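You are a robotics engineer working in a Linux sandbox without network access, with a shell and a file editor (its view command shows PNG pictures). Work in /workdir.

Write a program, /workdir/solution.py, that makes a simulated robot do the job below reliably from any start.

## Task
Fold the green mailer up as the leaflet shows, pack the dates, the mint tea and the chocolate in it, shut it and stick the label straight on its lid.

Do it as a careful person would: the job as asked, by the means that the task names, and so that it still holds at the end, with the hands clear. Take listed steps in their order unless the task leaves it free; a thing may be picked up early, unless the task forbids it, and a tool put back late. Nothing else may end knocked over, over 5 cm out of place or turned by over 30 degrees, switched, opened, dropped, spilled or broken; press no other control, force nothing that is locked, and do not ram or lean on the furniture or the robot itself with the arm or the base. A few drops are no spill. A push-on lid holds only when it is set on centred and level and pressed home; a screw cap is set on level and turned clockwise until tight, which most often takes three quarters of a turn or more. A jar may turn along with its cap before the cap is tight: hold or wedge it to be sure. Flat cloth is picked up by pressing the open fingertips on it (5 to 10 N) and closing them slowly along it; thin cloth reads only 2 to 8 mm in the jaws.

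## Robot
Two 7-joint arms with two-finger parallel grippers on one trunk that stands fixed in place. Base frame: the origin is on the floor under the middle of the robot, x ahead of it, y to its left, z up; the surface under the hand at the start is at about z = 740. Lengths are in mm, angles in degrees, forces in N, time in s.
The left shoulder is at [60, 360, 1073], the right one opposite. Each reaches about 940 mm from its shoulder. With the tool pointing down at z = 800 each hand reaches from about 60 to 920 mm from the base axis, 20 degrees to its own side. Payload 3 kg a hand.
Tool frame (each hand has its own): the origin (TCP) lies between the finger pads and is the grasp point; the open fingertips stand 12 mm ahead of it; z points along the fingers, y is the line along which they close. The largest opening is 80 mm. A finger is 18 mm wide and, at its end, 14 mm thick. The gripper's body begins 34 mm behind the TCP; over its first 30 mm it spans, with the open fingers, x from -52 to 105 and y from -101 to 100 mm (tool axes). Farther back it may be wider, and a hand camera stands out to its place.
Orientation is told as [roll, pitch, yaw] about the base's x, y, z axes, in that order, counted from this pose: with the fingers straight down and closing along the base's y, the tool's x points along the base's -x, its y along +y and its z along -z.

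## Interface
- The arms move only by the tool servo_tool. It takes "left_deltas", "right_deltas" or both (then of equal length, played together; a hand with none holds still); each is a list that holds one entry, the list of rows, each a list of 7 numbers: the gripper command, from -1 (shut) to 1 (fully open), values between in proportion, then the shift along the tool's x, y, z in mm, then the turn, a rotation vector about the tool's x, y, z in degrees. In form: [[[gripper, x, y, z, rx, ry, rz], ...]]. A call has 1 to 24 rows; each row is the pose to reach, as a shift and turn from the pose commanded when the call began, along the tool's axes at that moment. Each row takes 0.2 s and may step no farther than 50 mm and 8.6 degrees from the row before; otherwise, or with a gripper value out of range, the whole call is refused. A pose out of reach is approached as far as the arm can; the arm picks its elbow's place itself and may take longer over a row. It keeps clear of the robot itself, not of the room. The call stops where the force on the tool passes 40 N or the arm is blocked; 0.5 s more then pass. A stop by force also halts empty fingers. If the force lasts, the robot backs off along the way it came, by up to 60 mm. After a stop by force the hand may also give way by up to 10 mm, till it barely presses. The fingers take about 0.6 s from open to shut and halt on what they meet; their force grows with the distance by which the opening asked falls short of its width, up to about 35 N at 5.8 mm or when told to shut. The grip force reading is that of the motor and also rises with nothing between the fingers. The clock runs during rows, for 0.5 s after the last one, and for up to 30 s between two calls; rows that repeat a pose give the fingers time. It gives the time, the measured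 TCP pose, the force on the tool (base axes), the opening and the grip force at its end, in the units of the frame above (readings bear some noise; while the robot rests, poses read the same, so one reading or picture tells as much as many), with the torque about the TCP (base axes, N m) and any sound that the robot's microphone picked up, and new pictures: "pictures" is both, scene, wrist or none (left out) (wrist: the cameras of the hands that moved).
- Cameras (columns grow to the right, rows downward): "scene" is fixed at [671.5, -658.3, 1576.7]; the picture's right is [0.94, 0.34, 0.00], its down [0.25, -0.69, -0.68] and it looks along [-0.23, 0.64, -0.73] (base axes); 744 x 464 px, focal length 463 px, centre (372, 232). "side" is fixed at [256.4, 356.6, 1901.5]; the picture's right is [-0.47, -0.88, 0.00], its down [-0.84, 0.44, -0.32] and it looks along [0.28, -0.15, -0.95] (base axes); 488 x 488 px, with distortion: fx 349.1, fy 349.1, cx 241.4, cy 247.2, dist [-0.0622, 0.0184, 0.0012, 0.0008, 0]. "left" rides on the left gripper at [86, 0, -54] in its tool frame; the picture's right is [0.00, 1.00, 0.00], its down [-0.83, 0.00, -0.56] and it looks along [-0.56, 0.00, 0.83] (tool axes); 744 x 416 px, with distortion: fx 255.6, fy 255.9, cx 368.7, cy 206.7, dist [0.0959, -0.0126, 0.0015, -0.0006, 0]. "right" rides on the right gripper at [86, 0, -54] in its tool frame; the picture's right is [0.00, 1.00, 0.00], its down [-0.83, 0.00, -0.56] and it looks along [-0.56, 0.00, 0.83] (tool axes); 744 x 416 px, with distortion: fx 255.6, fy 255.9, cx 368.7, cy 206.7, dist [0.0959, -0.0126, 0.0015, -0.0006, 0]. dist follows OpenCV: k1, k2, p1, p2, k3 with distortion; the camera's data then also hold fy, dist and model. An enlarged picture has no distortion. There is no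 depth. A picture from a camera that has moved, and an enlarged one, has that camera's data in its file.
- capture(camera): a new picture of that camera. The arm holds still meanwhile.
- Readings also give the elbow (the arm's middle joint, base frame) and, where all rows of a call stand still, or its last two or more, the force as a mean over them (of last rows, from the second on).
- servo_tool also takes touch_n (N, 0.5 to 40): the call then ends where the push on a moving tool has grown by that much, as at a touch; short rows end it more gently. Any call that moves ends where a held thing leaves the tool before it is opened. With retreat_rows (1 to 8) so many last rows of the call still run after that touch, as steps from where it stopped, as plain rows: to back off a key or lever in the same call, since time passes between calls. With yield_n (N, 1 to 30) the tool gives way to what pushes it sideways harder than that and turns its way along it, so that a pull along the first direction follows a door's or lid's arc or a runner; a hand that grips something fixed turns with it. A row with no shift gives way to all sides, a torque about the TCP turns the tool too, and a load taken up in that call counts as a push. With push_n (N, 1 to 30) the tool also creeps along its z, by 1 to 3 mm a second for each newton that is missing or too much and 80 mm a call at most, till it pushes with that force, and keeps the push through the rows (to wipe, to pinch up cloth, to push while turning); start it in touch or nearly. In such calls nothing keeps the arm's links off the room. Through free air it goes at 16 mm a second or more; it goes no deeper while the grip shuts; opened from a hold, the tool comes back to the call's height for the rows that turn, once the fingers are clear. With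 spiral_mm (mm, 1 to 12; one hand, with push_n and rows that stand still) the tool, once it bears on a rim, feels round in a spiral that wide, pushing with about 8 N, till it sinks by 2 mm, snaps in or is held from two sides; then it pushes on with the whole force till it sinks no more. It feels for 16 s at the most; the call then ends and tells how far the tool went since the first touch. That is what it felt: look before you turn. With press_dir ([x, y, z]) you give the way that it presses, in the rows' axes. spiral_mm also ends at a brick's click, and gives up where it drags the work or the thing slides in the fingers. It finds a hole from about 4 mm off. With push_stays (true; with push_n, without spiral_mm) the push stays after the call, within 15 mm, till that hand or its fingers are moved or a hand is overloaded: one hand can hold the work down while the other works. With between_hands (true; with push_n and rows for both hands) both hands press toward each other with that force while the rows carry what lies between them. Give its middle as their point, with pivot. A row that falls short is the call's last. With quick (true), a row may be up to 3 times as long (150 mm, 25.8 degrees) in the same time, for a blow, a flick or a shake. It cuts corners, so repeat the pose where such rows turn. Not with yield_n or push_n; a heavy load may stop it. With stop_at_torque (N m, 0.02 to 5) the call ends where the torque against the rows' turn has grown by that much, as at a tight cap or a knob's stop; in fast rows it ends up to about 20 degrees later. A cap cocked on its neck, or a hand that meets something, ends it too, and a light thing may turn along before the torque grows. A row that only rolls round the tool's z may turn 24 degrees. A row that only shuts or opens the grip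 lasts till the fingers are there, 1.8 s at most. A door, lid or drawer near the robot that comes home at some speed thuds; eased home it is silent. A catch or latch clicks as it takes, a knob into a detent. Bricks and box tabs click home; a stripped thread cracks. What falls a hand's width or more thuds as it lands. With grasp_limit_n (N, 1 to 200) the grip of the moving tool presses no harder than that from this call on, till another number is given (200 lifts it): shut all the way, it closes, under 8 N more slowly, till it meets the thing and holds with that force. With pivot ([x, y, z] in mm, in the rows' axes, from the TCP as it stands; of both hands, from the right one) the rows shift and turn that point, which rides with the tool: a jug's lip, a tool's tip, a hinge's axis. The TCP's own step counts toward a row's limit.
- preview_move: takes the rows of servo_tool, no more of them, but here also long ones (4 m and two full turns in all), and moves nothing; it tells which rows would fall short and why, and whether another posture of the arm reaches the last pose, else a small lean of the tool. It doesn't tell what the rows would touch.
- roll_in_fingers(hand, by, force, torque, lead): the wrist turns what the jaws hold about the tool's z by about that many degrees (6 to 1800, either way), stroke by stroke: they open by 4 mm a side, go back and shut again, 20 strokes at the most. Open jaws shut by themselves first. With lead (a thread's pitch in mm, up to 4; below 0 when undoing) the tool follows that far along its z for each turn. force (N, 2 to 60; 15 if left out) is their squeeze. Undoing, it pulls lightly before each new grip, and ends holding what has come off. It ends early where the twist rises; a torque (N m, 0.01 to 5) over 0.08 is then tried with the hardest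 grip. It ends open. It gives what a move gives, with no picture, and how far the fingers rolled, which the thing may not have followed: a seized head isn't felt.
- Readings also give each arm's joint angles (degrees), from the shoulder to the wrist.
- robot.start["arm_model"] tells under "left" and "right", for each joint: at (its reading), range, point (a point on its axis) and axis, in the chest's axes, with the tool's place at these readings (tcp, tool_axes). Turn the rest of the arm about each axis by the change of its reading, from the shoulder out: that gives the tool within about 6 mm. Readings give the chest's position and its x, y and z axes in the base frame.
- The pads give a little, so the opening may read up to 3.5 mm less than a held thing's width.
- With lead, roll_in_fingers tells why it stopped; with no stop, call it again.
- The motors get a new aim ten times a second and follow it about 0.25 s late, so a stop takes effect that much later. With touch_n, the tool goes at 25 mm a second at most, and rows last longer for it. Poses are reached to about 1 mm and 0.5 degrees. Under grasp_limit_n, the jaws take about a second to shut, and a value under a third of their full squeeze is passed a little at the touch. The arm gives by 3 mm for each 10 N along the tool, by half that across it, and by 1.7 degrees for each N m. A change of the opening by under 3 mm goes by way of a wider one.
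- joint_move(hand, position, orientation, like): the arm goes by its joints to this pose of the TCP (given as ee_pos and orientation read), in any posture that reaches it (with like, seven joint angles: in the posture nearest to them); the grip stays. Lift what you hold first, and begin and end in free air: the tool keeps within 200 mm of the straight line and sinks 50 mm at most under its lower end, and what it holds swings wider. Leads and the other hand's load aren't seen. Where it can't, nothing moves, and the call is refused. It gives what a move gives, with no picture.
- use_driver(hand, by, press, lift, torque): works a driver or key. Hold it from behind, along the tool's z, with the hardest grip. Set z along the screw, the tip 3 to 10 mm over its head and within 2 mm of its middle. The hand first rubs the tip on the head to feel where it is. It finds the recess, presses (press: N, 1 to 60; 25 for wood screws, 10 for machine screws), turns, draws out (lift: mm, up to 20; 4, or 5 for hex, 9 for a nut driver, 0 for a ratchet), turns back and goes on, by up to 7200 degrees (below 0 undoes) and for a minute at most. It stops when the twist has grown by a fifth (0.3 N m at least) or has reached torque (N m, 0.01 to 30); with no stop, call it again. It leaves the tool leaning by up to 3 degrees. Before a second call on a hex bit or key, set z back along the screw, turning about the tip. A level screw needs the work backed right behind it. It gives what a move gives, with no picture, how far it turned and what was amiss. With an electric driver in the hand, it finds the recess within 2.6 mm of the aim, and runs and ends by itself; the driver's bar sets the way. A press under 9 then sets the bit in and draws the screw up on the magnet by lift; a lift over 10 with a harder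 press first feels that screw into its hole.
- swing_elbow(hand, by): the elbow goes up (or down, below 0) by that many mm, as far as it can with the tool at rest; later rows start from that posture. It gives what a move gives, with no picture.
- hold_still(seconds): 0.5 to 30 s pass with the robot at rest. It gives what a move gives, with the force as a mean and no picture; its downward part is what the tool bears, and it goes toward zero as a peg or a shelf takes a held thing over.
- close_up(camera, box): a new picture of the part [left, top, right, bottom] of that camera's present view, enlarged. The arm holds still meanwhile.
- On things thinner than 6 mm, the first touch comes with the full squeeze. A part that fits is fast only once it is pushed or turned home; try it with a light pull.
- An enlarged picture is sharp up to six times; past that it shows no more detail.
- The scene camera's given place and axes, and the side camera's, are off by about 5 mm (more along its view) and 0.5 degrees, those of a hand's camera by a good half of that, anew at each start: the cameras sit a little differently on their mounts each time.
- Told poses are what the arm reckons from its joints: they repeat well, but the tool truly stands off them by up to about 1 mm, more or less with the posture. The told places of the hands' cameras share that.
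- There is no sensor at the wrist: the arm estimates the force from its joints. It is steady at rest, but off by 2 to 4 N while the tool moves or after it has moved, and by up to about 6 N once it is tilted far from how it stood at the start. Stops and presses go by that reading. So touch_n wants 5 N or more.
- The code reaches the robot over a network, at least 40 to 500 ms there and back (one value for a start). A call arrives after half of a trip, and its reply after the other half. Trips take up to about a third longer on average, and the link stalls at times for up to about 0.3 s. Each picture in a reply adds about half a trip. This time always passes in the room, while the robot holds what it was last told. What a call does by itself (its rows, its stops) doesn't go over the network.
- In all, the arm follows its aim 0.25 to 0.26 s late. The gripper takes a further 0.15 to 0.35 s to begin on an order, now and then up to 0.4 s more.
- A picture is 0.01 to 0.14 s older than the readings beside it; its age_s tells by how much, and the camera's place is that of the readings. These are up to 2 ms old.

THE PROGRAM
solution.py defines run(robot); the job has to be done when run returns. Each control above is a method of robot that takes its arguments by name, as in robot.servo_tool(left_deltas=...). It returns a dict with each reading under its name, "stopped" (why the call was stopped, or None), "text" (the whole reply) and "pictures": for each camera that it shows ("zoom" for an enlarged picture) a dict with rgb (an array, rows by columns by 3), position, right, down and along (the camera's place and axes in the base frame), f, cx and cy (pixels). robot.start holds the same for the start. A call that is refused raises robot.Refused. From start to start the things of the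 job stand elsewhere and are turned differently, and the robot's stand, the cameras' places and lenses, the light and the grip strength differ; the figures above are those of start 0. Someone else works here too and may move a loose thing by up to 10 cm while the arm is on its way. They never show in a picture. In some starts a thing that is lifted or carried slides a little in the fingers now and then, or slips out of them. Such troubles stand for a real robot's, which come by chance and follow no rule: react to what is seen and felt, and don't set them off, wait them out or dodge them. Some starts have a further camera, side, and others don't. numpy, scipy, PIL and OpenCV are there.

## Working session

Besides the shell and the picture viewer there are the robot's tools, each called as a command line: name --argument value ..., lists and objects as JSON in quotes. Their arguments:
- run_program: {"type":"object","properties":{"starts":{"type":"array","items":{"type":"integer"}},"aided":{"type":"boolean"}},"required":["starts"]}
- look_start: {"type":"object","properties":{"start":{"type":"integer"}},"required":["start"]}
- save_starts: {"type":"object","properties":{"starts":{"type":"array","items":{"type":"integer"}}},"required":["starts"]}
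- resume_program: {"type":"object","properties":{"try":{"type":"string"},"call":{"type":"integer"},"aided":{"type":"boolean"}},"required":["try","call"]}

Start 0 reads:
clock: 0.0
left_ee_pos: [494.1, 368.5, 1046.7]
left_orientation: [-0.1, 0.1, 0.0]
left_contact_force: [0.0, 0.0, 0.0]
left_ft_torque: [0.0, 0.0, 0.0]
left_grip_width: 80.0
left_grasp_force: 0.0
left_joint angles: [-2.9, -17.9, 1.7, 141.7, 0.7, 56.3, -1.6]
left_elbow: [42.0, 357.1, 1399.0]
right_ee_pos: [482.3, -54.6, 1035.4]
right_orientation: [0.0, 0.0, 0.0]
right_contact_force: [0.0, 0.0, 0.0]
right_ft_torque: [0.0, 0.0, 0.0]
right_grip_width: 80.0
right_grasp_force: 0.0
right_joint angles: [29.7, -2.3, 6.1, 126.8, 0.2, 55.5, 35.7]
right_elbow: [115.9, -318.0, 1391.8]
chest position: [0.1, -0.1, 1073.0]
chest axes: [[1.0, 0.0, 0.0], [0.0, 1.0, 0.0], [0.0, 0.0, 1.0]]
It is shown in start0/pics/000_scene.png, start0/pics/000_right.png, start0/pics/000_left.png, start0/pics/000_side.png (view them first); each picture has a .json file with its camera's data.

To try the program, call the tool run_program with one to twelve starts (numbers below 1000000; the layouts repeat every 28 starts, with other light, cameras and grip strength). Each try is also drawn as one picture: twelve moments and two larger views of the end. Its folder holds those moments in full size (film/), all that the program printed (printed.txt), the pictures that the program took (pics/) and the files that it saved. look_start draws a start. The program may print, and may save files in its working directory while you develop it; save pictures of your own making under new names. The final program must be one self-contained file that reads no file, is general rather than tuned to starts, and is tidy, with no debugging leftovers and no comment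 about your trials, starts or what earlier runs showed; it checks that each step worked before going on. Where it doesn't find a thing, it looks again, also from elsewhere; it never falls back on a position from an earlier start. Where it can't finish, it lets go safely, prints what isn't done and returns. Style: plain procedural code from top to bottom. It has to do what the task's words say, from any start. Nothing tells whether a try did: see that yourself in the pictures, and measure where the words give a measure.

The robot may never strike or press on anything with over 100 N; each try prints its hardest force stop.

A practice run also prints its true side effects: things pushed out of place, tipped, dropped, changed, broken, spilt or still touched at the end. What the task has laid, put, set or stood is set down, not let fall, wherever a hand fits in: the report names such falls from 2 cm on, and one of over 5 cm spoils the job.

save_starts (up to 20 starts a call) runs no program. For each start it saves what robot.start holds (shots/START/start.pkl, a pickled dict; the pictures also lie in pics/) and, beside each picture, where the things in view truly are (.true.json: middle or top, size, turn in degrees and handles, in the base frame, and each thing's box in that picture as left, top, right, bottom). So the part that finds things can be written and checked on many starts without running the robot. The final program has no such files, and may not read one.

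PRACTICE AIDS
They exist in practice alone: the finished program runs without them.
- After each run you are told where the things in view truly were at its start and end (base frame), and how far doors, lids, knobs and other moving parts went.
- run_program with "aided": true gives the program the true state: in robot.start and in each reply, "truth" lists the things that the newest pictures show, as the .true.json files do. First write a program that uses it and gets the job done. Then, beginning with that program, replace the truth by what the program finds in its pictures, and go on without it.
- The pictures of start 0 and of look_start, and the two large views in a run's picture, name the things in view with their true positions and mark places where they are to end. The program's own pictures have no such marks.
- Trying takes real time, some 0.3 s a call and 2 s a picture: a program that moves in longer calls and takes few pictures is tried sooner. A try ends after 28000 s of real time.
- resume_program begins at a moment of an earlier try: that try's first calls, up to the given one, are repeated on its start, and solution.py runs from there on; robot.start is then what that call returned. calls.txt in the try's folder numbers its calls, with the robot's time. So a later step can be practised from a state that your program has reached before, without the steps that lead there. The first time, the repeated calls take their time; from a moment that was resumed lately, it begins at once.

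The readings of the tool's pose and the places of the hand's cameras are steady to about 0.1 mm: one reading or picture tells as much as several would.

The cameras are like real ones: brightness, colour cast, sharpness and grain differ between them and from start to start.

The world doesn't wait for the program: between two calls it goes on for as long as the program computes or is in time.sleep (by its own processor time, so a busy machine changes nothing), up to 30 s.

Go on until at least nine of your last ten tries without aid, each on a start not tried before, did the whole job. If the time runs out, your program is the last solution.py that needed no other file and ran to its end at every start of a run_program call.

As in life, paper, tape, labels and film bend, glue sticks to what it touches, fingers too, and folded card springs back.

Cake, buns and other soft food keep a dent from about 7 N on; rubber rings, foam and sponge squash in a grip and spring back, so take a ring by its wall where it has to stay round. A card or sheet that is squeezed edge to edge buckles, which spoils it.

```bash
cd /workdir; ls -laR . | head -50; for f in start0/pics/*.json; do echo $f; cat $f; echo; done; nproc; free -g; python3 -c "import cv2, scipy, numpy; print(cv2.__version__, scipy.__version__, numpy.__version__)"
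```

```text
.:
total 16
drwxr-xr-x  4 agent agent 4096 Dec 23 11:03 .
drwxr-xr-x 22 root  root  4096 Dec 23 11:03 ..
drwxr-xr-x  2 agent agent 4096 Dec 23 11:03 pics
drwxr-xr-x  3 agent agent 4096 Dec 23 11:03 start0

./pics:
total 8
drwxr-xr-x 2 agent agent 4096 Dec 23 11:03 .
drwxr-xr-x 4 agent agent 4096 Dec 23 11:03 ..

./start0:
total 12
drwxr-xr-x 3 agent agent 4096 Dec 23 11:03 .
drwxr-xr-x 4 agent agent 4096 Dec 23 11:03 ..
drwxr-xr-x 2 agent agent 4096 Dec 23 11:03 pics

./start0/pics:
total 1664
drwxr-xr-x 2 agent agent   4096 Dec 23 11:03 .
drwxr-xr-x 3 agent agent   4096 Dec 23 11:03 ..
-rw-r--r-- 1 agent agent    272 Jan  1  1970 000_left.json
-rw-r--r-- 1 agent agent 373992 Jan  1  1970 000_left.png
-rw-r--r-- 1 agent agent    274 Jan  1  1970 000_right.json
-rw-r--r-- 1 agent agent 371129 Jan  1  1970 000_right.png
-rw-r--r-- 1 agent agent    196 Jan  1  1970 000_scene.json
-rw-r--r-- 1 agent agent 576192 Jan  1  1970 000_scene.png
-rw-r--r-- 1 agent agent    275 Jan  1  1970 000_side.json
-rw-r--r-- 1 agent agent 348364 Jan  1  1970 000_side.png
start0/pics/000_left.json
{"position": [407.3, 368.5, 1101.6], "right": [0.0008, 1.0, -0.0028], "down": [0.8278, 0.001, 0.5611], "along": [0.5611, -0.0027, -0.8278], "f": 255.6, "cx": 368.7, "cy": 206.7, "fy": 255.9, "dist": [0.0959, -0.0126, 0.0015, -0.0006, 0], "model": "radial", "age_s": 0.046}
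start0/pics/000_right.json
{"position": [395.7, -54.2, 1089.2], "right": [0.0018, 1.0, -0.0018], "down": [0.8266, -0.0005, 0.5629], "along": [0.5629, -0.0025, -0.8266], "f": 255.6, "cx": 368.7, "cy": 206.7, "fy": 255.9, "dist": [0.0959, -0.0126, 0.0015, -0.0006, 0], "model": "radial", "age_s": 0.037}
start0/pics/000_scene.json
{"position": [671.5, -658.3, 1576.7], "right": [0.9406, 0.3395, 0.0], "down": [0.2484, -0.6882, -0.6816], "along": [-0.2314, 0.6412, -0.7317], "f": 463.1, "cx": 372.0, "cy": 232.0, "age_s": 0.105}
start0/pics/000_side.json
{"position": [256.4, 356.6, 1901.5], "right": [-0.4664, -0.8846, 0.0], "down": [-0.8379, 0.4418, -0.3204], "along": [0.2834, -0.1494, -0.9473], "f": 349.1, "cx": 241.4, "cy": 247.2, "fy": 349.1, "dist": [-0.0622, 0.0184, 0.0012, 0.0008, 0], "model": "radial", "age_s": 0.062}
2
               total        used        free      shared  buff/cache   available
Mem:               3           0           3           0           0           3
Swap:              0           0           0
4.12.0 1.16.1 2.3.5
```

View /workdir/start0/pics/000_scene.png

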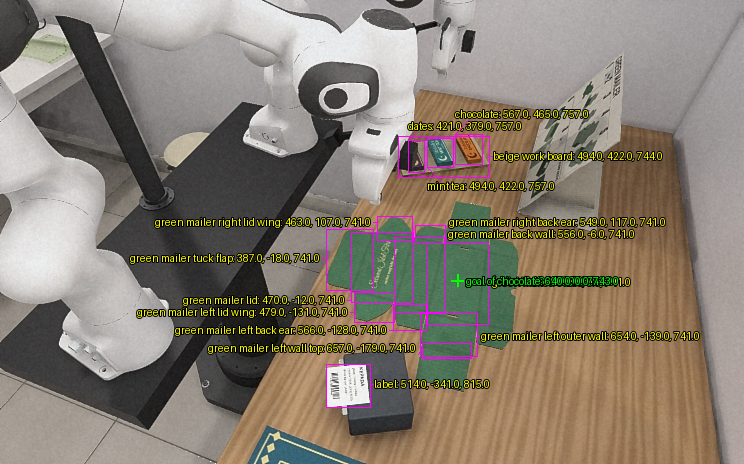

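View /workdir/start0/pics/000_right.png

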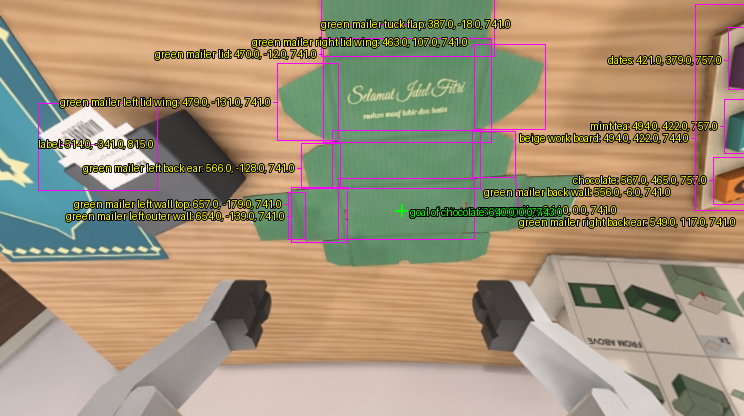

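View /workdir/start0/pics/000_left.png

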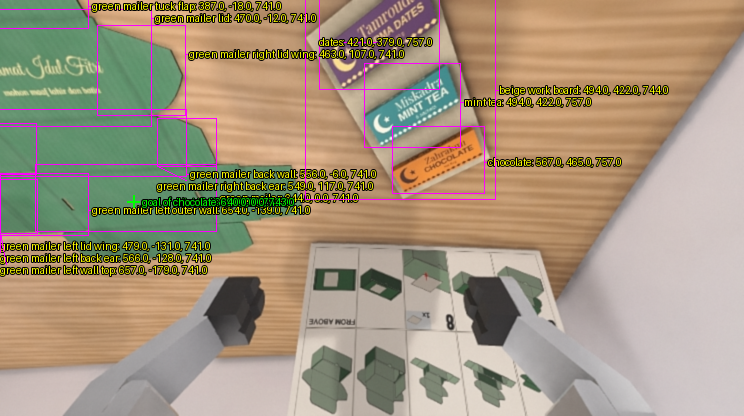

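View /workdir/start0/pics/000_side.png

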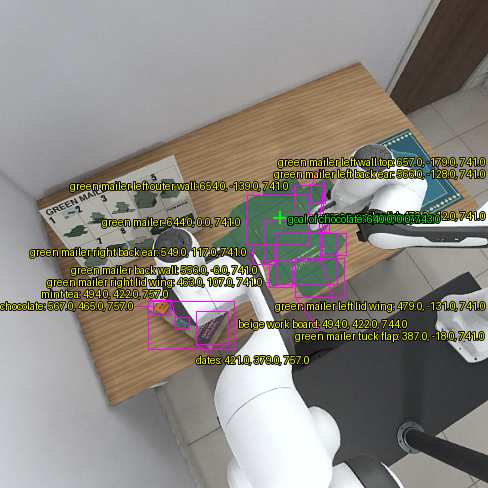

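save_starts --starts '[0,1,2,3,4,5,6,7,8,9,10,11,12,13,14,15,16,17,18,19]'

```text
shots/0: start.pkl, pics/000_scene.true.json, pics/000_right.true.json, pics/000_left.true.json, pics/000_side.true.json
shots/1: start.pkl, pics/000_scene.true.json, pics/000_right.true.json, pics/000_left.true.json, pics/000_side.true.json
shots/2: start.pkl, pics/000_scene.true.json, pics/000_right.true.json, pics/000_left.true.json, pics/000_side.true.json
shots/3: start.pkl, pics/000_scene.true.json, pics/000_right.true.json, pics/000_left.true.json, pics/000_side.true.json
shots/4: start.pkl, pics/000_scene.true.json, pics/000_right.true.json, pics/000_left.true.json, pics/000_side.true.json
shots/5: start.pkl, pics/000_scene.true.json, pics/000_right.true.json, pics/000_left.true.json, pics/000_side.true.json
shots/6: start.pkl, pics/000_scene.true.json, pics/000_right.true.json, pics/000_left.true.json, pics/000_side.true.json
shots/7: start.pkl, pics/000_scene.true.json, pics/000_right.true.json, pics/000_left.true.json, pics/000_side.true.json
shots/8: start.pkl, pics/000_scene.true.json, pics/000_right.true.json, pics/000_left.true.json, pics/000_side.true.json
shots/9: start.pkl, pics/000_scene.true.json, pics/000_right.true.json, pics/000_left.true.json, pics/000_side.true.json
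shots/10: start.pkl, pics/000_scene.true.json, pics/000_right.true.json, pics/000_left.true.json, pics/000_side.true.json
shots/11: start.pkl, pics/000_scene.true.json, pics/000_right.true.json, pics/000_left.true.json, pics/000_side.true.json
shots/12: start.pkl, pics/000_scene.true.json, pics/000_right.true.json, pics/000_left.true.json, pics/000_side.true.json
shots/13: start.pkl, pics/000_scene.true.json, pics/000_right.true.json, pics/000_left.true.json, pics/000_side.true.json
shots/14: start.pkl, pics/000_scene.true.json, pics/000_right.true.json, pics/000_left.true.json, pics/000_side.true.json
shots/15: start.pkl, pics/000_scene.true.json, pics/000_right.true.json, pics/000_left.true.json, pics/000_side.true.json
shots/16: start.pkl, pics/000_scene.true.json, pics/000_right.true.json, pics/000_left.true.json, pics/000_side.true.json
shots/17: start.pkl, pics/000_scene.true.json, pics/000_right.true.json, pics/000_left.true.json, pics/000_side.true.json
shots/18: start.pkl, pics/000_scene.true.json, pics/000_right.true.json, pics/000_left.true.json, pics/000_side.true.json
shots/19: start.pkl, pics/000_scene.true.json, pics/000_right.true.json, pics/000_left.true.json, pics/000_side.true.json
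```

save_starts --starts '[20,21,22,23,24,25,26,27]'

```text
shots/20: start.pkl, pics/000_scene.true.json, pics/000_right.true.json, pics/000_left.true.json, pics/000_side.true.json
shots/21: start.pkl, pics/000_scene.true.json, pics/000_right.true.json, pics/000_left.true.json, pics/000_side.true.json
shots/22: start.pkl, pics/000_scene.true.json, pics/000_right.true.json, pics/000_left.true.json, pics/000_side.true.json
shots/23: start.pkl, pics/000_scene.true.json, pics/000_right.true.json, pics/000_left.true.json, pics/000_side.true.json
shots/24: start.pkl, pics/000_scene.true.json, pics/000_right.true.json, pics/000_left.true.json, pics/000_side.true.json
shots/25: start.pkl, pics/000_scene.true.json, pics/000_right.true.json, pics/000_left.true.json, pics/000_side.true.json
shots/26: start.pkl, pics/000_scene.true.json, pics/000_right.true.json, pics/000_left.true.json, pics/000_side.true.json
shots/27: start.pkl, pics/000_scene.true.json, pics/000_right.true.json, pics/000_left.true.json, pics/000_side.true.json
```

```bash
cd /workdir; ls -R shots/0; for c in scene right left side; do python3 -c "
import json
d=json.load(open('shots/0/pics/000_$c.true.json'))
print(type(d))
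for t in (d if isinstance(d,list) else d.items()): print(t)
"; done; python3 -c "
import pickle
d=pickle.load(open('shots/0/start.pkl','rb'))
for k,v in d.items():
    if k!='pictures': print(k, v)
for k,v in d['pictures'].items(): print(k, {a:(b if a!='rgb' else b.shape) for a,b in v.items()})
"
```

```text
shots/0:
pics
start.pkl

shots/0/pics:
000_left.json
000_left.png
000_left.true.json
000_right.json
000_right.png
000_right.true.json
000_scene.json
000_scene.png
000_scene.true.json
000_side.json
000_side.png
000_side.true.json
<class 'dict'>
('time_s', 0.0)
('things', [{'name': 'green mailer', 'centre': [644.0, 0.0, 741.0], 'size': [206.0, 103.0, 3.0], 'yaw': 94.0, 'tilt': 0, 'foot_top_z': [740.0, 743.0], 'box': [427, 243, 488, 324]}, {'name': 'dates', 'centre': [421.0, 379.0, 757.0], 'size': [120.0, 45.0, 16.0], 'yaw': 121.0, 'tilt': 0, 'foot_top_z': [749.0, 765.0], 'box': [408, 140, 424, 172]}, {'name': 'green mailer inside', 'top': [640.0, 0.0, 743.0], 'size': [162.0, 76.0], 'yaw': 94.0}, {'name': 'mint tea', 'centre': [494.0, 422.0, 757.0], 'size': [110.0, 46.0, 16.0], 'yaw': 121.0, 'tilt': 0, 'foot_top_z': [749.0, 765.0], 'box': [427, 138, 453, 167]}, {'name': 'chocolate', 'centre': [567.0, 465.0, 757.0], 'size': [120.0, 42.0, 16.0], 'yaw': 120.0, 'tilt': 0, 'foot_top_z': [749.0, 765.0], 'box': [455, 134, 482, 164]}, {'name': 'label', 'centre': [514.0, -341.0, 815.0], 'size': [70.0, 70.0, 0.0], 'yaw': -64.0, 'tilt': 0, 'foot_top_z': [815.0, 816.0], 'box': [326, 364, 370, 407]}, {'name': 'green mailer lid', 'centre': [470.0, -12.0, 741.0], 'moves': 'turns', 'axis': [-0.07, 1.0, 0.0], 'pivot': [520.0, -9.0, 741.0], 'now': -0.0, 'shut_open': [90.0, 0.0], 'box': [351, 232, 413, 302]}, {'name': 'green mailer left lid wing', 'centre': [479.0, -131.0, 741.0], 'handles':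 [[473.0, -160.0, 741.0]], 'moves': 'turns', 'axis': [-1.0, -0.07, 0.0], 'pivot': [478.0, -104.0, 741.0], 'now': 0.0, 'shut_open': [90.0, 0.0], 'box': [354, 292, 394, 322]}, {'name': 'green mailer back wall', 'centre': [556.0, -6.0, 741.0], 'moves': 'turns', 'axis': [-0.07, 1.0, 0.0], 'pivot': [593.0, -3.0, 741.0], 'now': -0.0, 'shut_open': [90.0, 0.0], 'box': [394, 237, 444, 312]}, {'name': 'beige work board', 'centre': [494.0, 422.0, 744.0], 'size': [140.0, 250.0, 9.0], 'yaw': 121.0, 'tilt': 0, 'foot_top_z': [740.0, 749.0], 'box': [398, 136, 489, 177]}, {'name': 'green mailer tuck flap', 'centre': [387.0, -18.0, 741.0], 'handles': [[363.0, -20.0, 741.0]], 'moves': 'turns', 'axis': [-0.07, 1.0, 0.0], 'pivot': [421.0, -16.0, 741.0], 'now': -0.0, 'shut_open': [90.0, 0.0], 'box': [326, 229, 373, 290]}, {'name': 'green mailer left back ear', 'centre': [566.0, -128.0, 741.0], 'handles': [[571.0, -145.0, 741.0]], 'moves': 'turns', 'axis': [-1.0, -0.07, 0.0], 'pivot': [563.0, -106.0, 741.0], 'now': 0.0, 'shut_open': [90.0, 0.0], 'box': [393, 304, 426, 330]}, {'name': 'green mailer right lid wing', 'centre': [463.0, 107.0, 741.0], 'handles': [[452.0, 135.0, 741.0]], 'moves': 'turns', 'axis': [1.0, 0.07, 0.0], 'pivot': [465.0, 80.0, 741.0], 'now': 0.0, 'shut_open': [90.0, 0.0], 'box': [377, 216, 412, 240]}, {'name': 'green mailer right back ear', 'centre': [549.0, 117.0, 741.0], 'handles': [[552.0, 133.0, 741.0]], 'moves': 'turns', 'axis': [1.0, 0.07, 0.0], 'pivot': [548.0, 94.0, 741.0], 'now': 0.0, 'shut_open': [90.0, 0.0], 'box': [415, 225, 445, 243]}, {'name': 'green mailer left outer wall', 'centre': [654.0, -139.0, 741.0], 'moves': 'turns', 'axis': [-1.0, -0.07, 0.0], 'pivot': [651.0, -103.0, 741.0], 'now': -0.0, 'shut_open': [90.0, 0.0], 'box': [420, 313, 477, 356]}, {'name':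 'green mailer left wall top', 'centre': [657.0, -179.0, 741.0], 'moves': 'turns', 'axis': [-1.0, -0.07, 0.0], 'pivot': [656.0, -176.0, 741.0], 'now': 0.0, 'shut_open': [90.0, 0.0], 'box': [422, 343, 471, 358]}])
<class 'dict'>
('time_s', 0.0)
('things', [{'name': 'green mailer', 'centre': [644.0, 0.0, 741.0], 'size': [206.0, 103.0, 3.0], 'yaw': 94.0, 'tilt': 0, 'foot_top_z': [740.0, 743.0], 'box': [338, 178, 474, 239]}, {'name': 'dates', 'centre': [421.0, 379.0, 757.0], 'size': [120.0, 45.0, 16.0], 'yaw': 121.0, 'tilt': 0, 'foot_top_z': [749.0, 765.0], 'box': [728, 27, 776, 89]}, {'name': 'green mailer inside', 'top': [640.0, 0.0, 743.0], 'size': [162.0, 76.0], 'yaw': 94.0}, {'name': 'mint tea', 'centre': [494.0, 422.0, 757.0], 'size': [110.0, 46.0, 16.0], 'yaw': 121.0, 'tilt': 0, 'foot_top_z': [749.0, 765.0], 'box': [724, 99, 773, 153]}, {'name': 'chocolate', 'centre': [567.0, 465.0, 757.0], 'size': [120.0, 42.0, 16.0], 'yaw': 120.0, 'tilt': 0, 'foot_top_z': [749.0, 765.0], 'box': [713, 157, 772, 204]}, {'name': 'label', 'centre': [514.0, -341.0, 815.0], 'size': [70.0, 70.0, 0.0], 'yaw': -64.0, 'tilt': 0, 'foot_top_z': [815.0, 816.0], 'box': [38, 103, 157, 190]}, {'name': 'green mailer lid', 'centre': [470.0, -12.0, 741.0], 'moves': 'turns', 'axis': [-0.07, 1.0, 0.0], 'pivot': [520.0, -9.0, 741.0], 'now': -0.0, 'shut_open': [90.0, 0.0], 'box': [323, 38, 491, 142]}, {'name': 'green mailer left lid wing', 'centre': [479.0, -131.0, 741.0], 'handles': [[473.0, -160.0, 741.0]], 'moves': 'turns', 'axis': [-1.0, -0.07, 0.0], 'pivot': [478.0, -104.0, 741.0], 'now': 0.0, 'shut_open': [90.0, 0.0], 'box': [277, 63, 338, 140]}, {'name': 'green mailer back wall', 'centre': [556.0, -6.0, 741.0], 'moves': 'turns', 'axis': [-0.07, 1.0, 0.0], 'pivot': [593.0, -3.0, 741.0], 'now': -0.0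, 'shut_open': [90.0, 0.0], 'box': [332, 130, 480, 188]}, {'name': 'beige work board', 'centre': [494.0, 422.0, 744.0], 'size': [140.0, 250.0, 9.0], 'yaw': 121.0, 'tilt': 0, 'foot_top_z': [740.0, 749.0], 'box': [695, 4, 777, 210]}, {'name': 'green mailer tuck flap', 'centre': [387.0, -18.0, 741.0], 'handles': [[363.0, -20.0, 741.0]], 'moves': 'turns', 'axis': [-0.07, 1.0, 0.0], 'pivot': [421.0, -16.0, 741.0], 'now': -0.0, 'shut_open': [90.0, 0.0], 'box': [321, -5, 494, 56]}, {'name': 'green mailer left back ear', 'centre': [566.0, -128.0, 741.0], 'handles': [[571.0, -145.0, 741.0]], 'moves': 'turns', 'axis': [-1.0, -0.07, 0.0], 'pivot': [563.0, -106.0, 741.0], 'now': 0.0, 'shut_open': [90.0, 0.0], 'box': [301, 143, 340, 188]}, {'name': 'green mailer right lid wing', 'centre': [463.0, 107.0, 741.0], 'handles': [[452.0, 135.0, 741.0]], 'moves': 'turns', 'axis': [1.0, 0.07, 0.0], 'pivot': [465.0, 80.0, 741.0], 'now': 0.0, 'shut_open': [90.0, 0.0], 'box': [474, 44, 545, 129]}, {'name': 'green mailer right back ear', 'centre': [549.0, 117.0, 741.0], 'handles': [[552.0, 133.0, 741.0]], 'moves': 'turns', 'axis': [1.0, 0.07, 0.0], 'pivot': [548.0, 94.0, 741.0], 'now': 0.0, 'shut_open': [90.0, 0.0], 'box': [472, 131, 515, 177]}, {'name': 'green mailer left outer wall', 'centre': [654.0, -139.0, 741.0], 'moves': 'turns', 'axis': [-1.0, -0.07, 0.0], 'pivot': [651.0, -103.0, 741.0], 'now': -0.0, 'shut_open': [90.0, 0.0], 'box': [291, 187, 347, 242]}, {'name': 'green mailer left wall top', 'centre': [657.0, -179.0, 741.0], 'moves': 'turns', 'axis': [-1.0, -0.07, 0.0], 'pivot': [656.0, -176.0, 741.0], 'now': 0.0, 'shut_open': [90.0, 0.0], 'box': [288, 192, 305, 239]}])
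<class 'dict'>
('time_s', 0.0)
('things', [{'name': 'green mailer', 'centre': [644.0, 0.0, 741.0], 'size': [206.0, 103.0, 3.0], 'yaw': 94.0, 'tilt': 0, 'foot_top_z': [740.0, 743.0], 'box': [35, 164, 216, 231]}, {'name': 'dates', 'centre': [421.0, 379.0, 757.0], 'size': [120.0, 45.0, 16.0], 'yaw': 121.0, 'tilt': 0, 'foot_top_z': [749.0, 765.0], 'box': [319, -3, 439, 89]}, {'name': 'green mailer inside', 'top': [640.0, 0.0, 743.0], 'size': [162.0, 76.0], 'yaw': 94.0}, {'name': 'mint tea', 'centre': [494.0, 422.0, 757.0], 'size': [110.0, 46.0, 16.0], 'yaw': 121.0, 'tilt': 0, 'foot_top_z': [749.0, 765.0], 'box': [364, 63, 460, 147]}, {'name': 'chocolate', 'centre': [567.0, 465.0, 757.0], 'size': [120.0, 42.0, 16.0], 'yaw': 120.0, 'tilt': 0, 'foot_top_z': [749.0, 765.0], 'box': [392, 126, 484, 193]}, {'name': 'label', 'centre': [514.0, -341.0, 815.0], 'size': [70.0, 70.0, 0.0], 'yaw': -64.0, 'tilt': 0, 'foot_top_z': [815.0, 816.0]}, {'name': 'green mailer lid', 'centre': [470.0, -12.0, 741.0], 'moves': 'turns', 'axis': [-0.07, 1.0, 0.0], 'pivot': [520.0, -9.0, 741.0], 'now': -0.0, 'shut_open': [90.0, 0.0], 'box': [-42, 9, 151, 126]}, {'name': 'green mailer left lid wing', 'centre': [479.0, -131.0, 741.0], 'handles': [[473.0, -160.0, 741.0]], 'moves': 'turns', 'axis': [-1.0, -0.07, 0.0], 'pivot': [478.0, -104.0, 741.0], 'now': 0.0, 'shut_open': [90.0, 0.0], 'box': [-38, 87, -7, 120]}, {'name': 'green mailer back wall', 'centre': [556.0, -6.0, 741.0], 'moves': 'turns', 'axis': [-0.07, 1.0, 0.0], 'pivot': [593.0, -3.0, 741.0], 'now': -0.0, 'shut_open': [90.0, 0.0], 'box': [-12, 109, 186, 176]}, {'name': 'beige work board', 'centre': [494.0, 422.0, 744.0], 'size': [140.0, 250.0, 9.0], 'yaw': 121.0, 'tilt': 0, 'foot_top_z': [740.0, 749.0], 'box': [305, -5, 495, 199]}, {'name': 'green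 mailer tuck flap', 'centre': [387.0, -18.0, 741.0], 'handles': [[363.0, -20.0, 741.0]], 'moves': 'turns', 'axis': [-0.07, 1.0, 0.0], 'pivot': [421.0, -16.0, 741.0], 'now': -0.0, 'shut_open': [90.0, 0.0], 'box': [-43, -23, 88, 28]}, {'name': 'green mailer left back ear', 'centre': [566.0, -128.0, 741.0], 'handles': [[571.0, -145.0, 741.0]], 'moves': 'turns', 'axis': [-1.0, -0.07, 0.0], 'pivot': [563.0, -106.0, 741.0], 'now': 0.0, 'shut_open': [90.0, 0.0], 'box': [-37, 123, 36, 174]}, {'name': 'green mailer right lid wing', 'centre': [463.0, 107.0, 741.0], 'handles': [[452.0, 135.0, 741.0]], 'moves': 'turns', 'axis': [1.0, 0.07, 0.0], 'pivot': [465.0, 80.0, 741.0], 'now': 0.0, 'shut_open': [90.0, 0.0], 'box': [97, 25, 185, 115]}, {'name': 'green mailer right back ear', 'centre': [549.0, 117.0, 741.0], 'handles': [[552.0, 133.0, 741.0]], 'moves': 'turns', 'axis': [1.0, 0.07, 0.0], 'pivot': [548.0, 94.0, 741.0], 'now': 0.0, 'shut_open': [90.0, 0.0], 'box': [157, 118, 216, 166]}, {'name': 'green mailer left outer wall', 'centre': [654.0, -139.0, 741.0], 'moves': 'turns', 'axis': [-1.0, -0.07, 0.0], 'pivot': [651.0, -103.0, 741.0], 'now': -0.0, 'shut_open': [90.0, 0.0], 'box': [-23, 173, 88, 235]}, {'name': 'green mailer left wall top', 'centre': [657.0, -179.0, 741.0], 'moves': 'turns', 'axis': [-1.0, -0.07, 0.0], 'pivot': [656.0, -176.0, 741.0], 'now': 0.0, 'shut_open': [90.0, 0.0], 'box': [-25, 179, 37, 233]}])
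<class 'dict'>
('time_s', 0.0)
('things', [{'name': 'green mailer', 'centre': [644.0, 0.0, 741.0], 'size': [206.0, 103.0, 3.0], 'yaw': 94.0, 'tilt': 0, 'foot_top_z': [740.0, 743.0], 'box': [247, 195, 309, 245]}, {'name': 'dates', 'centre': [421.0, 379.0, 757.0], 'size': [120.0, 45.0, 16.0], 'yaw': 121.0, 'tilt': 0, 'foot_top_z': [749.0, 765.0], 'box': [196, 311, 228, 344]}, {'name': 'green mailer inside', 'top': [640.0, 0.0, 743.0], 'size': [162.0, 76.0], 'yaw': 94.0}, {'name': 'mint tea', 'centre': [494.0, 422.0, 757.0], 'size': [110.0, 46.0, 16.0], 'yaw': 121.0, 'tilt': 0, 'foot_top_z': [749.0, 765.0], 'box': [175, 317, 189, 328]}, {'name': 'chocolate', 'centre': [567.0, 465.0, 757.0], 'size': [120.0, 42.0, 16.0], 'yaw': 120.0, 'tilt': 0, 'foot_top_z': [749.0, 765.0], 'box': [153, 300, 170, 315]}, {'name': 'label', 'centre': [514.0, -341.0, 815.0], 'size': [70.0, 70.0, 0.0], 'yaw': -64.0, 'tilt': 0, 'foot_top_z': [815.0, 816.0]}, {'name': 'green mailer lid', 'centre': [470.0, -12.0, 741.0], 'moves': 'turns', 'axis': [-0.07, 1.0, 0.0], 'pivot': [520.0, -9.0, 741.0], 'now': -0.0, 'shut_open': [90.0, 0.0], 'box': [277, 233, 337, 284]}, {'name': 'green mailer left lid wing', 'centre': [479.0, -131.0, 741.0], 'handles': [[473.0, -160.0, 741.0]], 'moves': 'turns', 'axis': [-1.0, -0.07, 0.0], 'pivot': [478.0, -104.0, 741.0], 'now': 0.0, 'shut_open': [90.0, 0.0], 'box': [320, 233, 346, 255]}, {'name': 'green mailer back wall', 'centre': [556.0, -6.0, 741.0], 'moves': 'turns', 'axis': [-0.07, 1.0, 0.0], 'pivot': [593.0, -3.0, 741.0], 'now': -0.0, 'shut_open': [90.0, 0.0], 'box': [264, 220, 322, 261]}, {'name': 'beige work board', 'centre': [494.0, 422.0, 744.0], 'size': [140.0, 250.0, 9.0], 'yaw': 121.0, 'tilt': 0, 'foot_top_z': [740.0, 749.0], 'box': [148, 301, 234, 349]}, {'name':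 'green mailer tuck flap', 'centre': [387.0, -18.0, 741.0], 'handles': [[363.0, -20.0, 741.0]], 'moves': 'turns', 'axis': [-0.07, 1.0, 0.0], 'pivot': [421.0, -16.0, 741.0], 'now': -0.0, 'shut_open': [90.0, 0.0], 'box': [295, 258, 344, 297]}, {'name': 'green mailer left back ear', 'centre': [566.0, -128.0, 741.0], 'handles': [[571.0, -145.0, 741.0]], 'moves': 'turns', 'axis': [-1.0, -0.07, 0.0], 'pivot': [563.0, -106.0, 741.0], 'now': 0.0, 'shut_open': [90.0, 0.0], 'box': [319, 223, 329, 232]}, {'name': 'green mailer right lid wing', 'centre': [463.0, 107.0, 741.0], 'handles': [[452.0, 135.0, 741.0]], 'moves': 'turns', 'axis': [1.0, 0.07, 0.0], 'pivot': [465.0, 80.0, 741.0], 'now': 0.0, 'shut_open': [90.0, 0.0], 'box': [269, 261, 292, 287]}, {'name': 'green mailer right back ear', 'centre': [549.0, 117.0, 741.0], 'handles': [[552.0, 133.0, 741.0]], 'moves': 'turns', 'axis': [1.0, 0.07, 0.0], 'pivot': [548.0, 94.0, 741.0], 'now': 0.0, 'shut_open': [90.0, 0.0], 'box': [253, 245, 275, 264]}, {'name': 'green mailer left outer wall', 'centre': [654.0, -139.0, 741.0], 'moves': 'turns', 'axis': [-1.0, -0.07, 0.0], 'pivot': [651.0, -103.0, 741.0], 'now': -0.0, 'shut_open': [90.0, 0.0], 'box': [295, 185, 323, 214]}, {'name': 'green mailer left wall top', 'centre': [657.0, -179.0, 741.0], 'moves': 'turns', 'axis': [-1.0, -0.07, 0.0], 'pivot': [656.0, -176.0, 741.0], 'now': 0.0, 'shut_open': [90.0, 0.0], 'box': [311, 185, 325, 203]}])
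stopped None
text clock: 0.0
left_ee_pos: [494.1, 368.5, 1046.7]
left_orientation: [-0.1, 0.1, 0.0]
left_contact_force: [0.0, 0.0, 0.0]
left_ft_torque: [0.0, 0.0, 0.0]
left_grip_width: 80.0
left_grasp_force: 0.0
left_joint angles: [-2.9, -17.9, 1.7, 141.7, 0.7, 56.3, -1.6]
left_elbow: [42.0, 357.1, 1399.0]
right_ee_pos: [482.3, -54.6, 1035.4]
right_orientation: [0.0, 0.0, 0.0]
right_contact_force: [0.0, 0.0, 0.0]
right_ft_torque: [0.0, 0.0, 0.0]
right_grip_width: 80.0
right_grasp_force: 0.0
right_joint angles: [29.7, -2.3, 6.1, 126.8, 0.2, 55.5, 35.7]
right_elbow: [115.9, -318.0, 1391.8]
chest position: [0.1, -0.1, 1073.0]
chest axes: [[1.0, 0.0, 0.0], [0.0, 1.0, 0.0], [0.0, 0.0, 1.0]]
clock 0.0
left_ee_pos [494.1, 368.5, 1046.7]
left_orientation [-0.1, 0.1, 0.0]
left_contact_force [0.0, 0.0, 0.0]
left_ft_torque [0.0, 0.0, 0.0]
left_grip_width 80.0
left_grasp_force 0.0
left_joint angles [-2.9, -17.9, 1.7, 141.7, 0.7, 56.3, -1.6]
left_elbow [42.0, 357.1, 1399.0]
right_ee_pos [482.3, -54.6, 1035.4]
right_orientation [0.0, 0.0, 0.0]
right_contact_force [0.0, 0.0, 0.0]
right_ft_torque [0.0, 0.0, 0.0]
right_grip_width 80.0
right_grasp_force 0.0
right_joint angles [29.7, -2.3, 6.1, 126.8, 0.2, 55.5, 35.7]
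right_elbow [115.9, -318.0, 1391.8]
chest position [0.1, -0.1, 1073.0]
chest axes [[1.0, 0.0, 0.0], [0.0, 1.0, 0.0], [0.0, 0.0, 1.0]]
arm_model {'left': {'at': [-2.91, -17.88, 1.71, 141.71, 0.7, 56.26, -1.64], 'range': [[-164.0, 164.0], [-99.0, 99.0], [-164.0, 164.0], [6.0, 174.0], [-164.0, 164.0], [-33.0, 179.0], [-209.0, 119.0]], 'point': [[60.0, 360.0, 0.0], [60.0, 360.0, 0.0], [-36.9, 355.1, 300.7], [41.6, 356.6, 326.1], [406.4, 366.1, 180.8], [406.4, 366.1, 180.8], [494.2, 368.5, 73.6]], 'axis': [[0.0, 0.0, -1.0], [-0.0507, 0.9987, 0.0], [0.3066, 0.0156, -0.9517], [-0.0224, 0.9997, 0.0092], [-0.8303, -0.0237, 0.5568], [-0.0292, 0.9996, -0.001], [0.0017, 0.001, 1.0]], 'slides': [False, False, False, False, False, False, False], 'tcp': [494.0, 368.4, -26.4], 'tool_axes': [[-1.0, -0.0006, 0.0017], [-0.0006, 1.0, -0.001], [-0.0017, -0.001, -1.0]]}, 'right': {'at': [29.7, -2.28, 6.14, 126.79, 0.24, 55.46, 35.73], 'range': [[-164.0, 164.0], [-99.0, 99.0], [-164.0, 164.0], [6.0, 174.0], [-164.0, 164.0], [-33.0, 179.0], [-209.0, 119.0]], 'point': [[60.0, -360.0, 0.0], [60.0, -360.0, 0.0], [49.1, -366.2, 315.7], [115.9, -318.0, 319.0], [410.7, -105.9, 169.4], [410.7, -105.9, 169.4], [482.2, -54.6, 62.4]], 'axis': [[0.0, 0.0, 1.0], [-0.4955, 0.8686, 0.0], [-0.0346, -0.0197, 0.9992], [-0.5855, 0.8107, -0.0043], [0.6694, 0.4805, -0.5666], [-0.5835, 0.8121, -0.0008], [0.0008, -0.0004, -1.0]], 'slides': [False, False, False, False, False, False, False], 'tcp': [482.3, -54.6, -37.6], 'tool_axes': [[-1.0, 0.0005, -0.0008], [0.0005, 1.0, -0.0004], [0.0008, -0.0004, -1.0]]}}
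scene {'position': array([ 671.5, -658.3, 1576.7]), 'right': array([0.9406, 0.3395, 0.    ]), 'down': array([ 0.2484, -0.6882, -0.6816]), 'along': array([-0.2314,  0.6412, -0.7317]), 'f': 463.1, 'cx': 372.0, 'cy': 232.0, 'age_s': 0.105, 'rgb': (464, 744, 3)}
right {'position': array([ 395.7,  -54.2, 1089.2]), 'right': array([ 0.0018,  1.    , -0.0018]), 'down': array([ 8.266e-01, -5.000e-04,  5.629e-01]), 'along': array([ 0.5629, -0.0025, -0.8266]), 'f': 255.6, 'cx': 368.7, 'cy': 206.7, 'fy': 255.9, 'dist': array([ 0.0959, -0.0126,  0.0015, -0.0006,  0.    ]), 'model': 'radial', 'age_s': 0.037, 'rgb': (416, 744, 3)}
left {'position': array([ 407.3,  368.5, 1101.6]), 'right': array([ 8.0e-04,  1.0e+00, -2.8e-03]), 'down': array([0.8278, 0.001 , 0.5611]), 'along': array([ 0.5611, -0.0027, -0.8278]), 'f': 255.6, 'cx': 368.7, 'cy': 206.7, 'fy': 255.9, 'dist': array([ 0.0959, -0.0126,  0.0015, -0.0006,  0.    ]), 'model': 'radial', 'age_s': 0.046, 'rgb': (416, 744, 3)}
side {'position': array([ 256.4,  356.6, 1901.5]), 'right': array([-0.4664, -0.8846,  0.    ]), 'down': array([-0.8379,  0.4418, -0.3204]), 'along': array([ 0.2834, -0.1494, -0.9473]), 'f': 349.1, 'cx': 241.4, 'cy': 247.2, 'fy': 349.1, 'dist': array([-0.0622,  0.0184,  0.0012,  0.0008,  0.    ]), 'model': 'radial', 'age_s': 0.062, 'rgb': (488, 488, 3)}
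```

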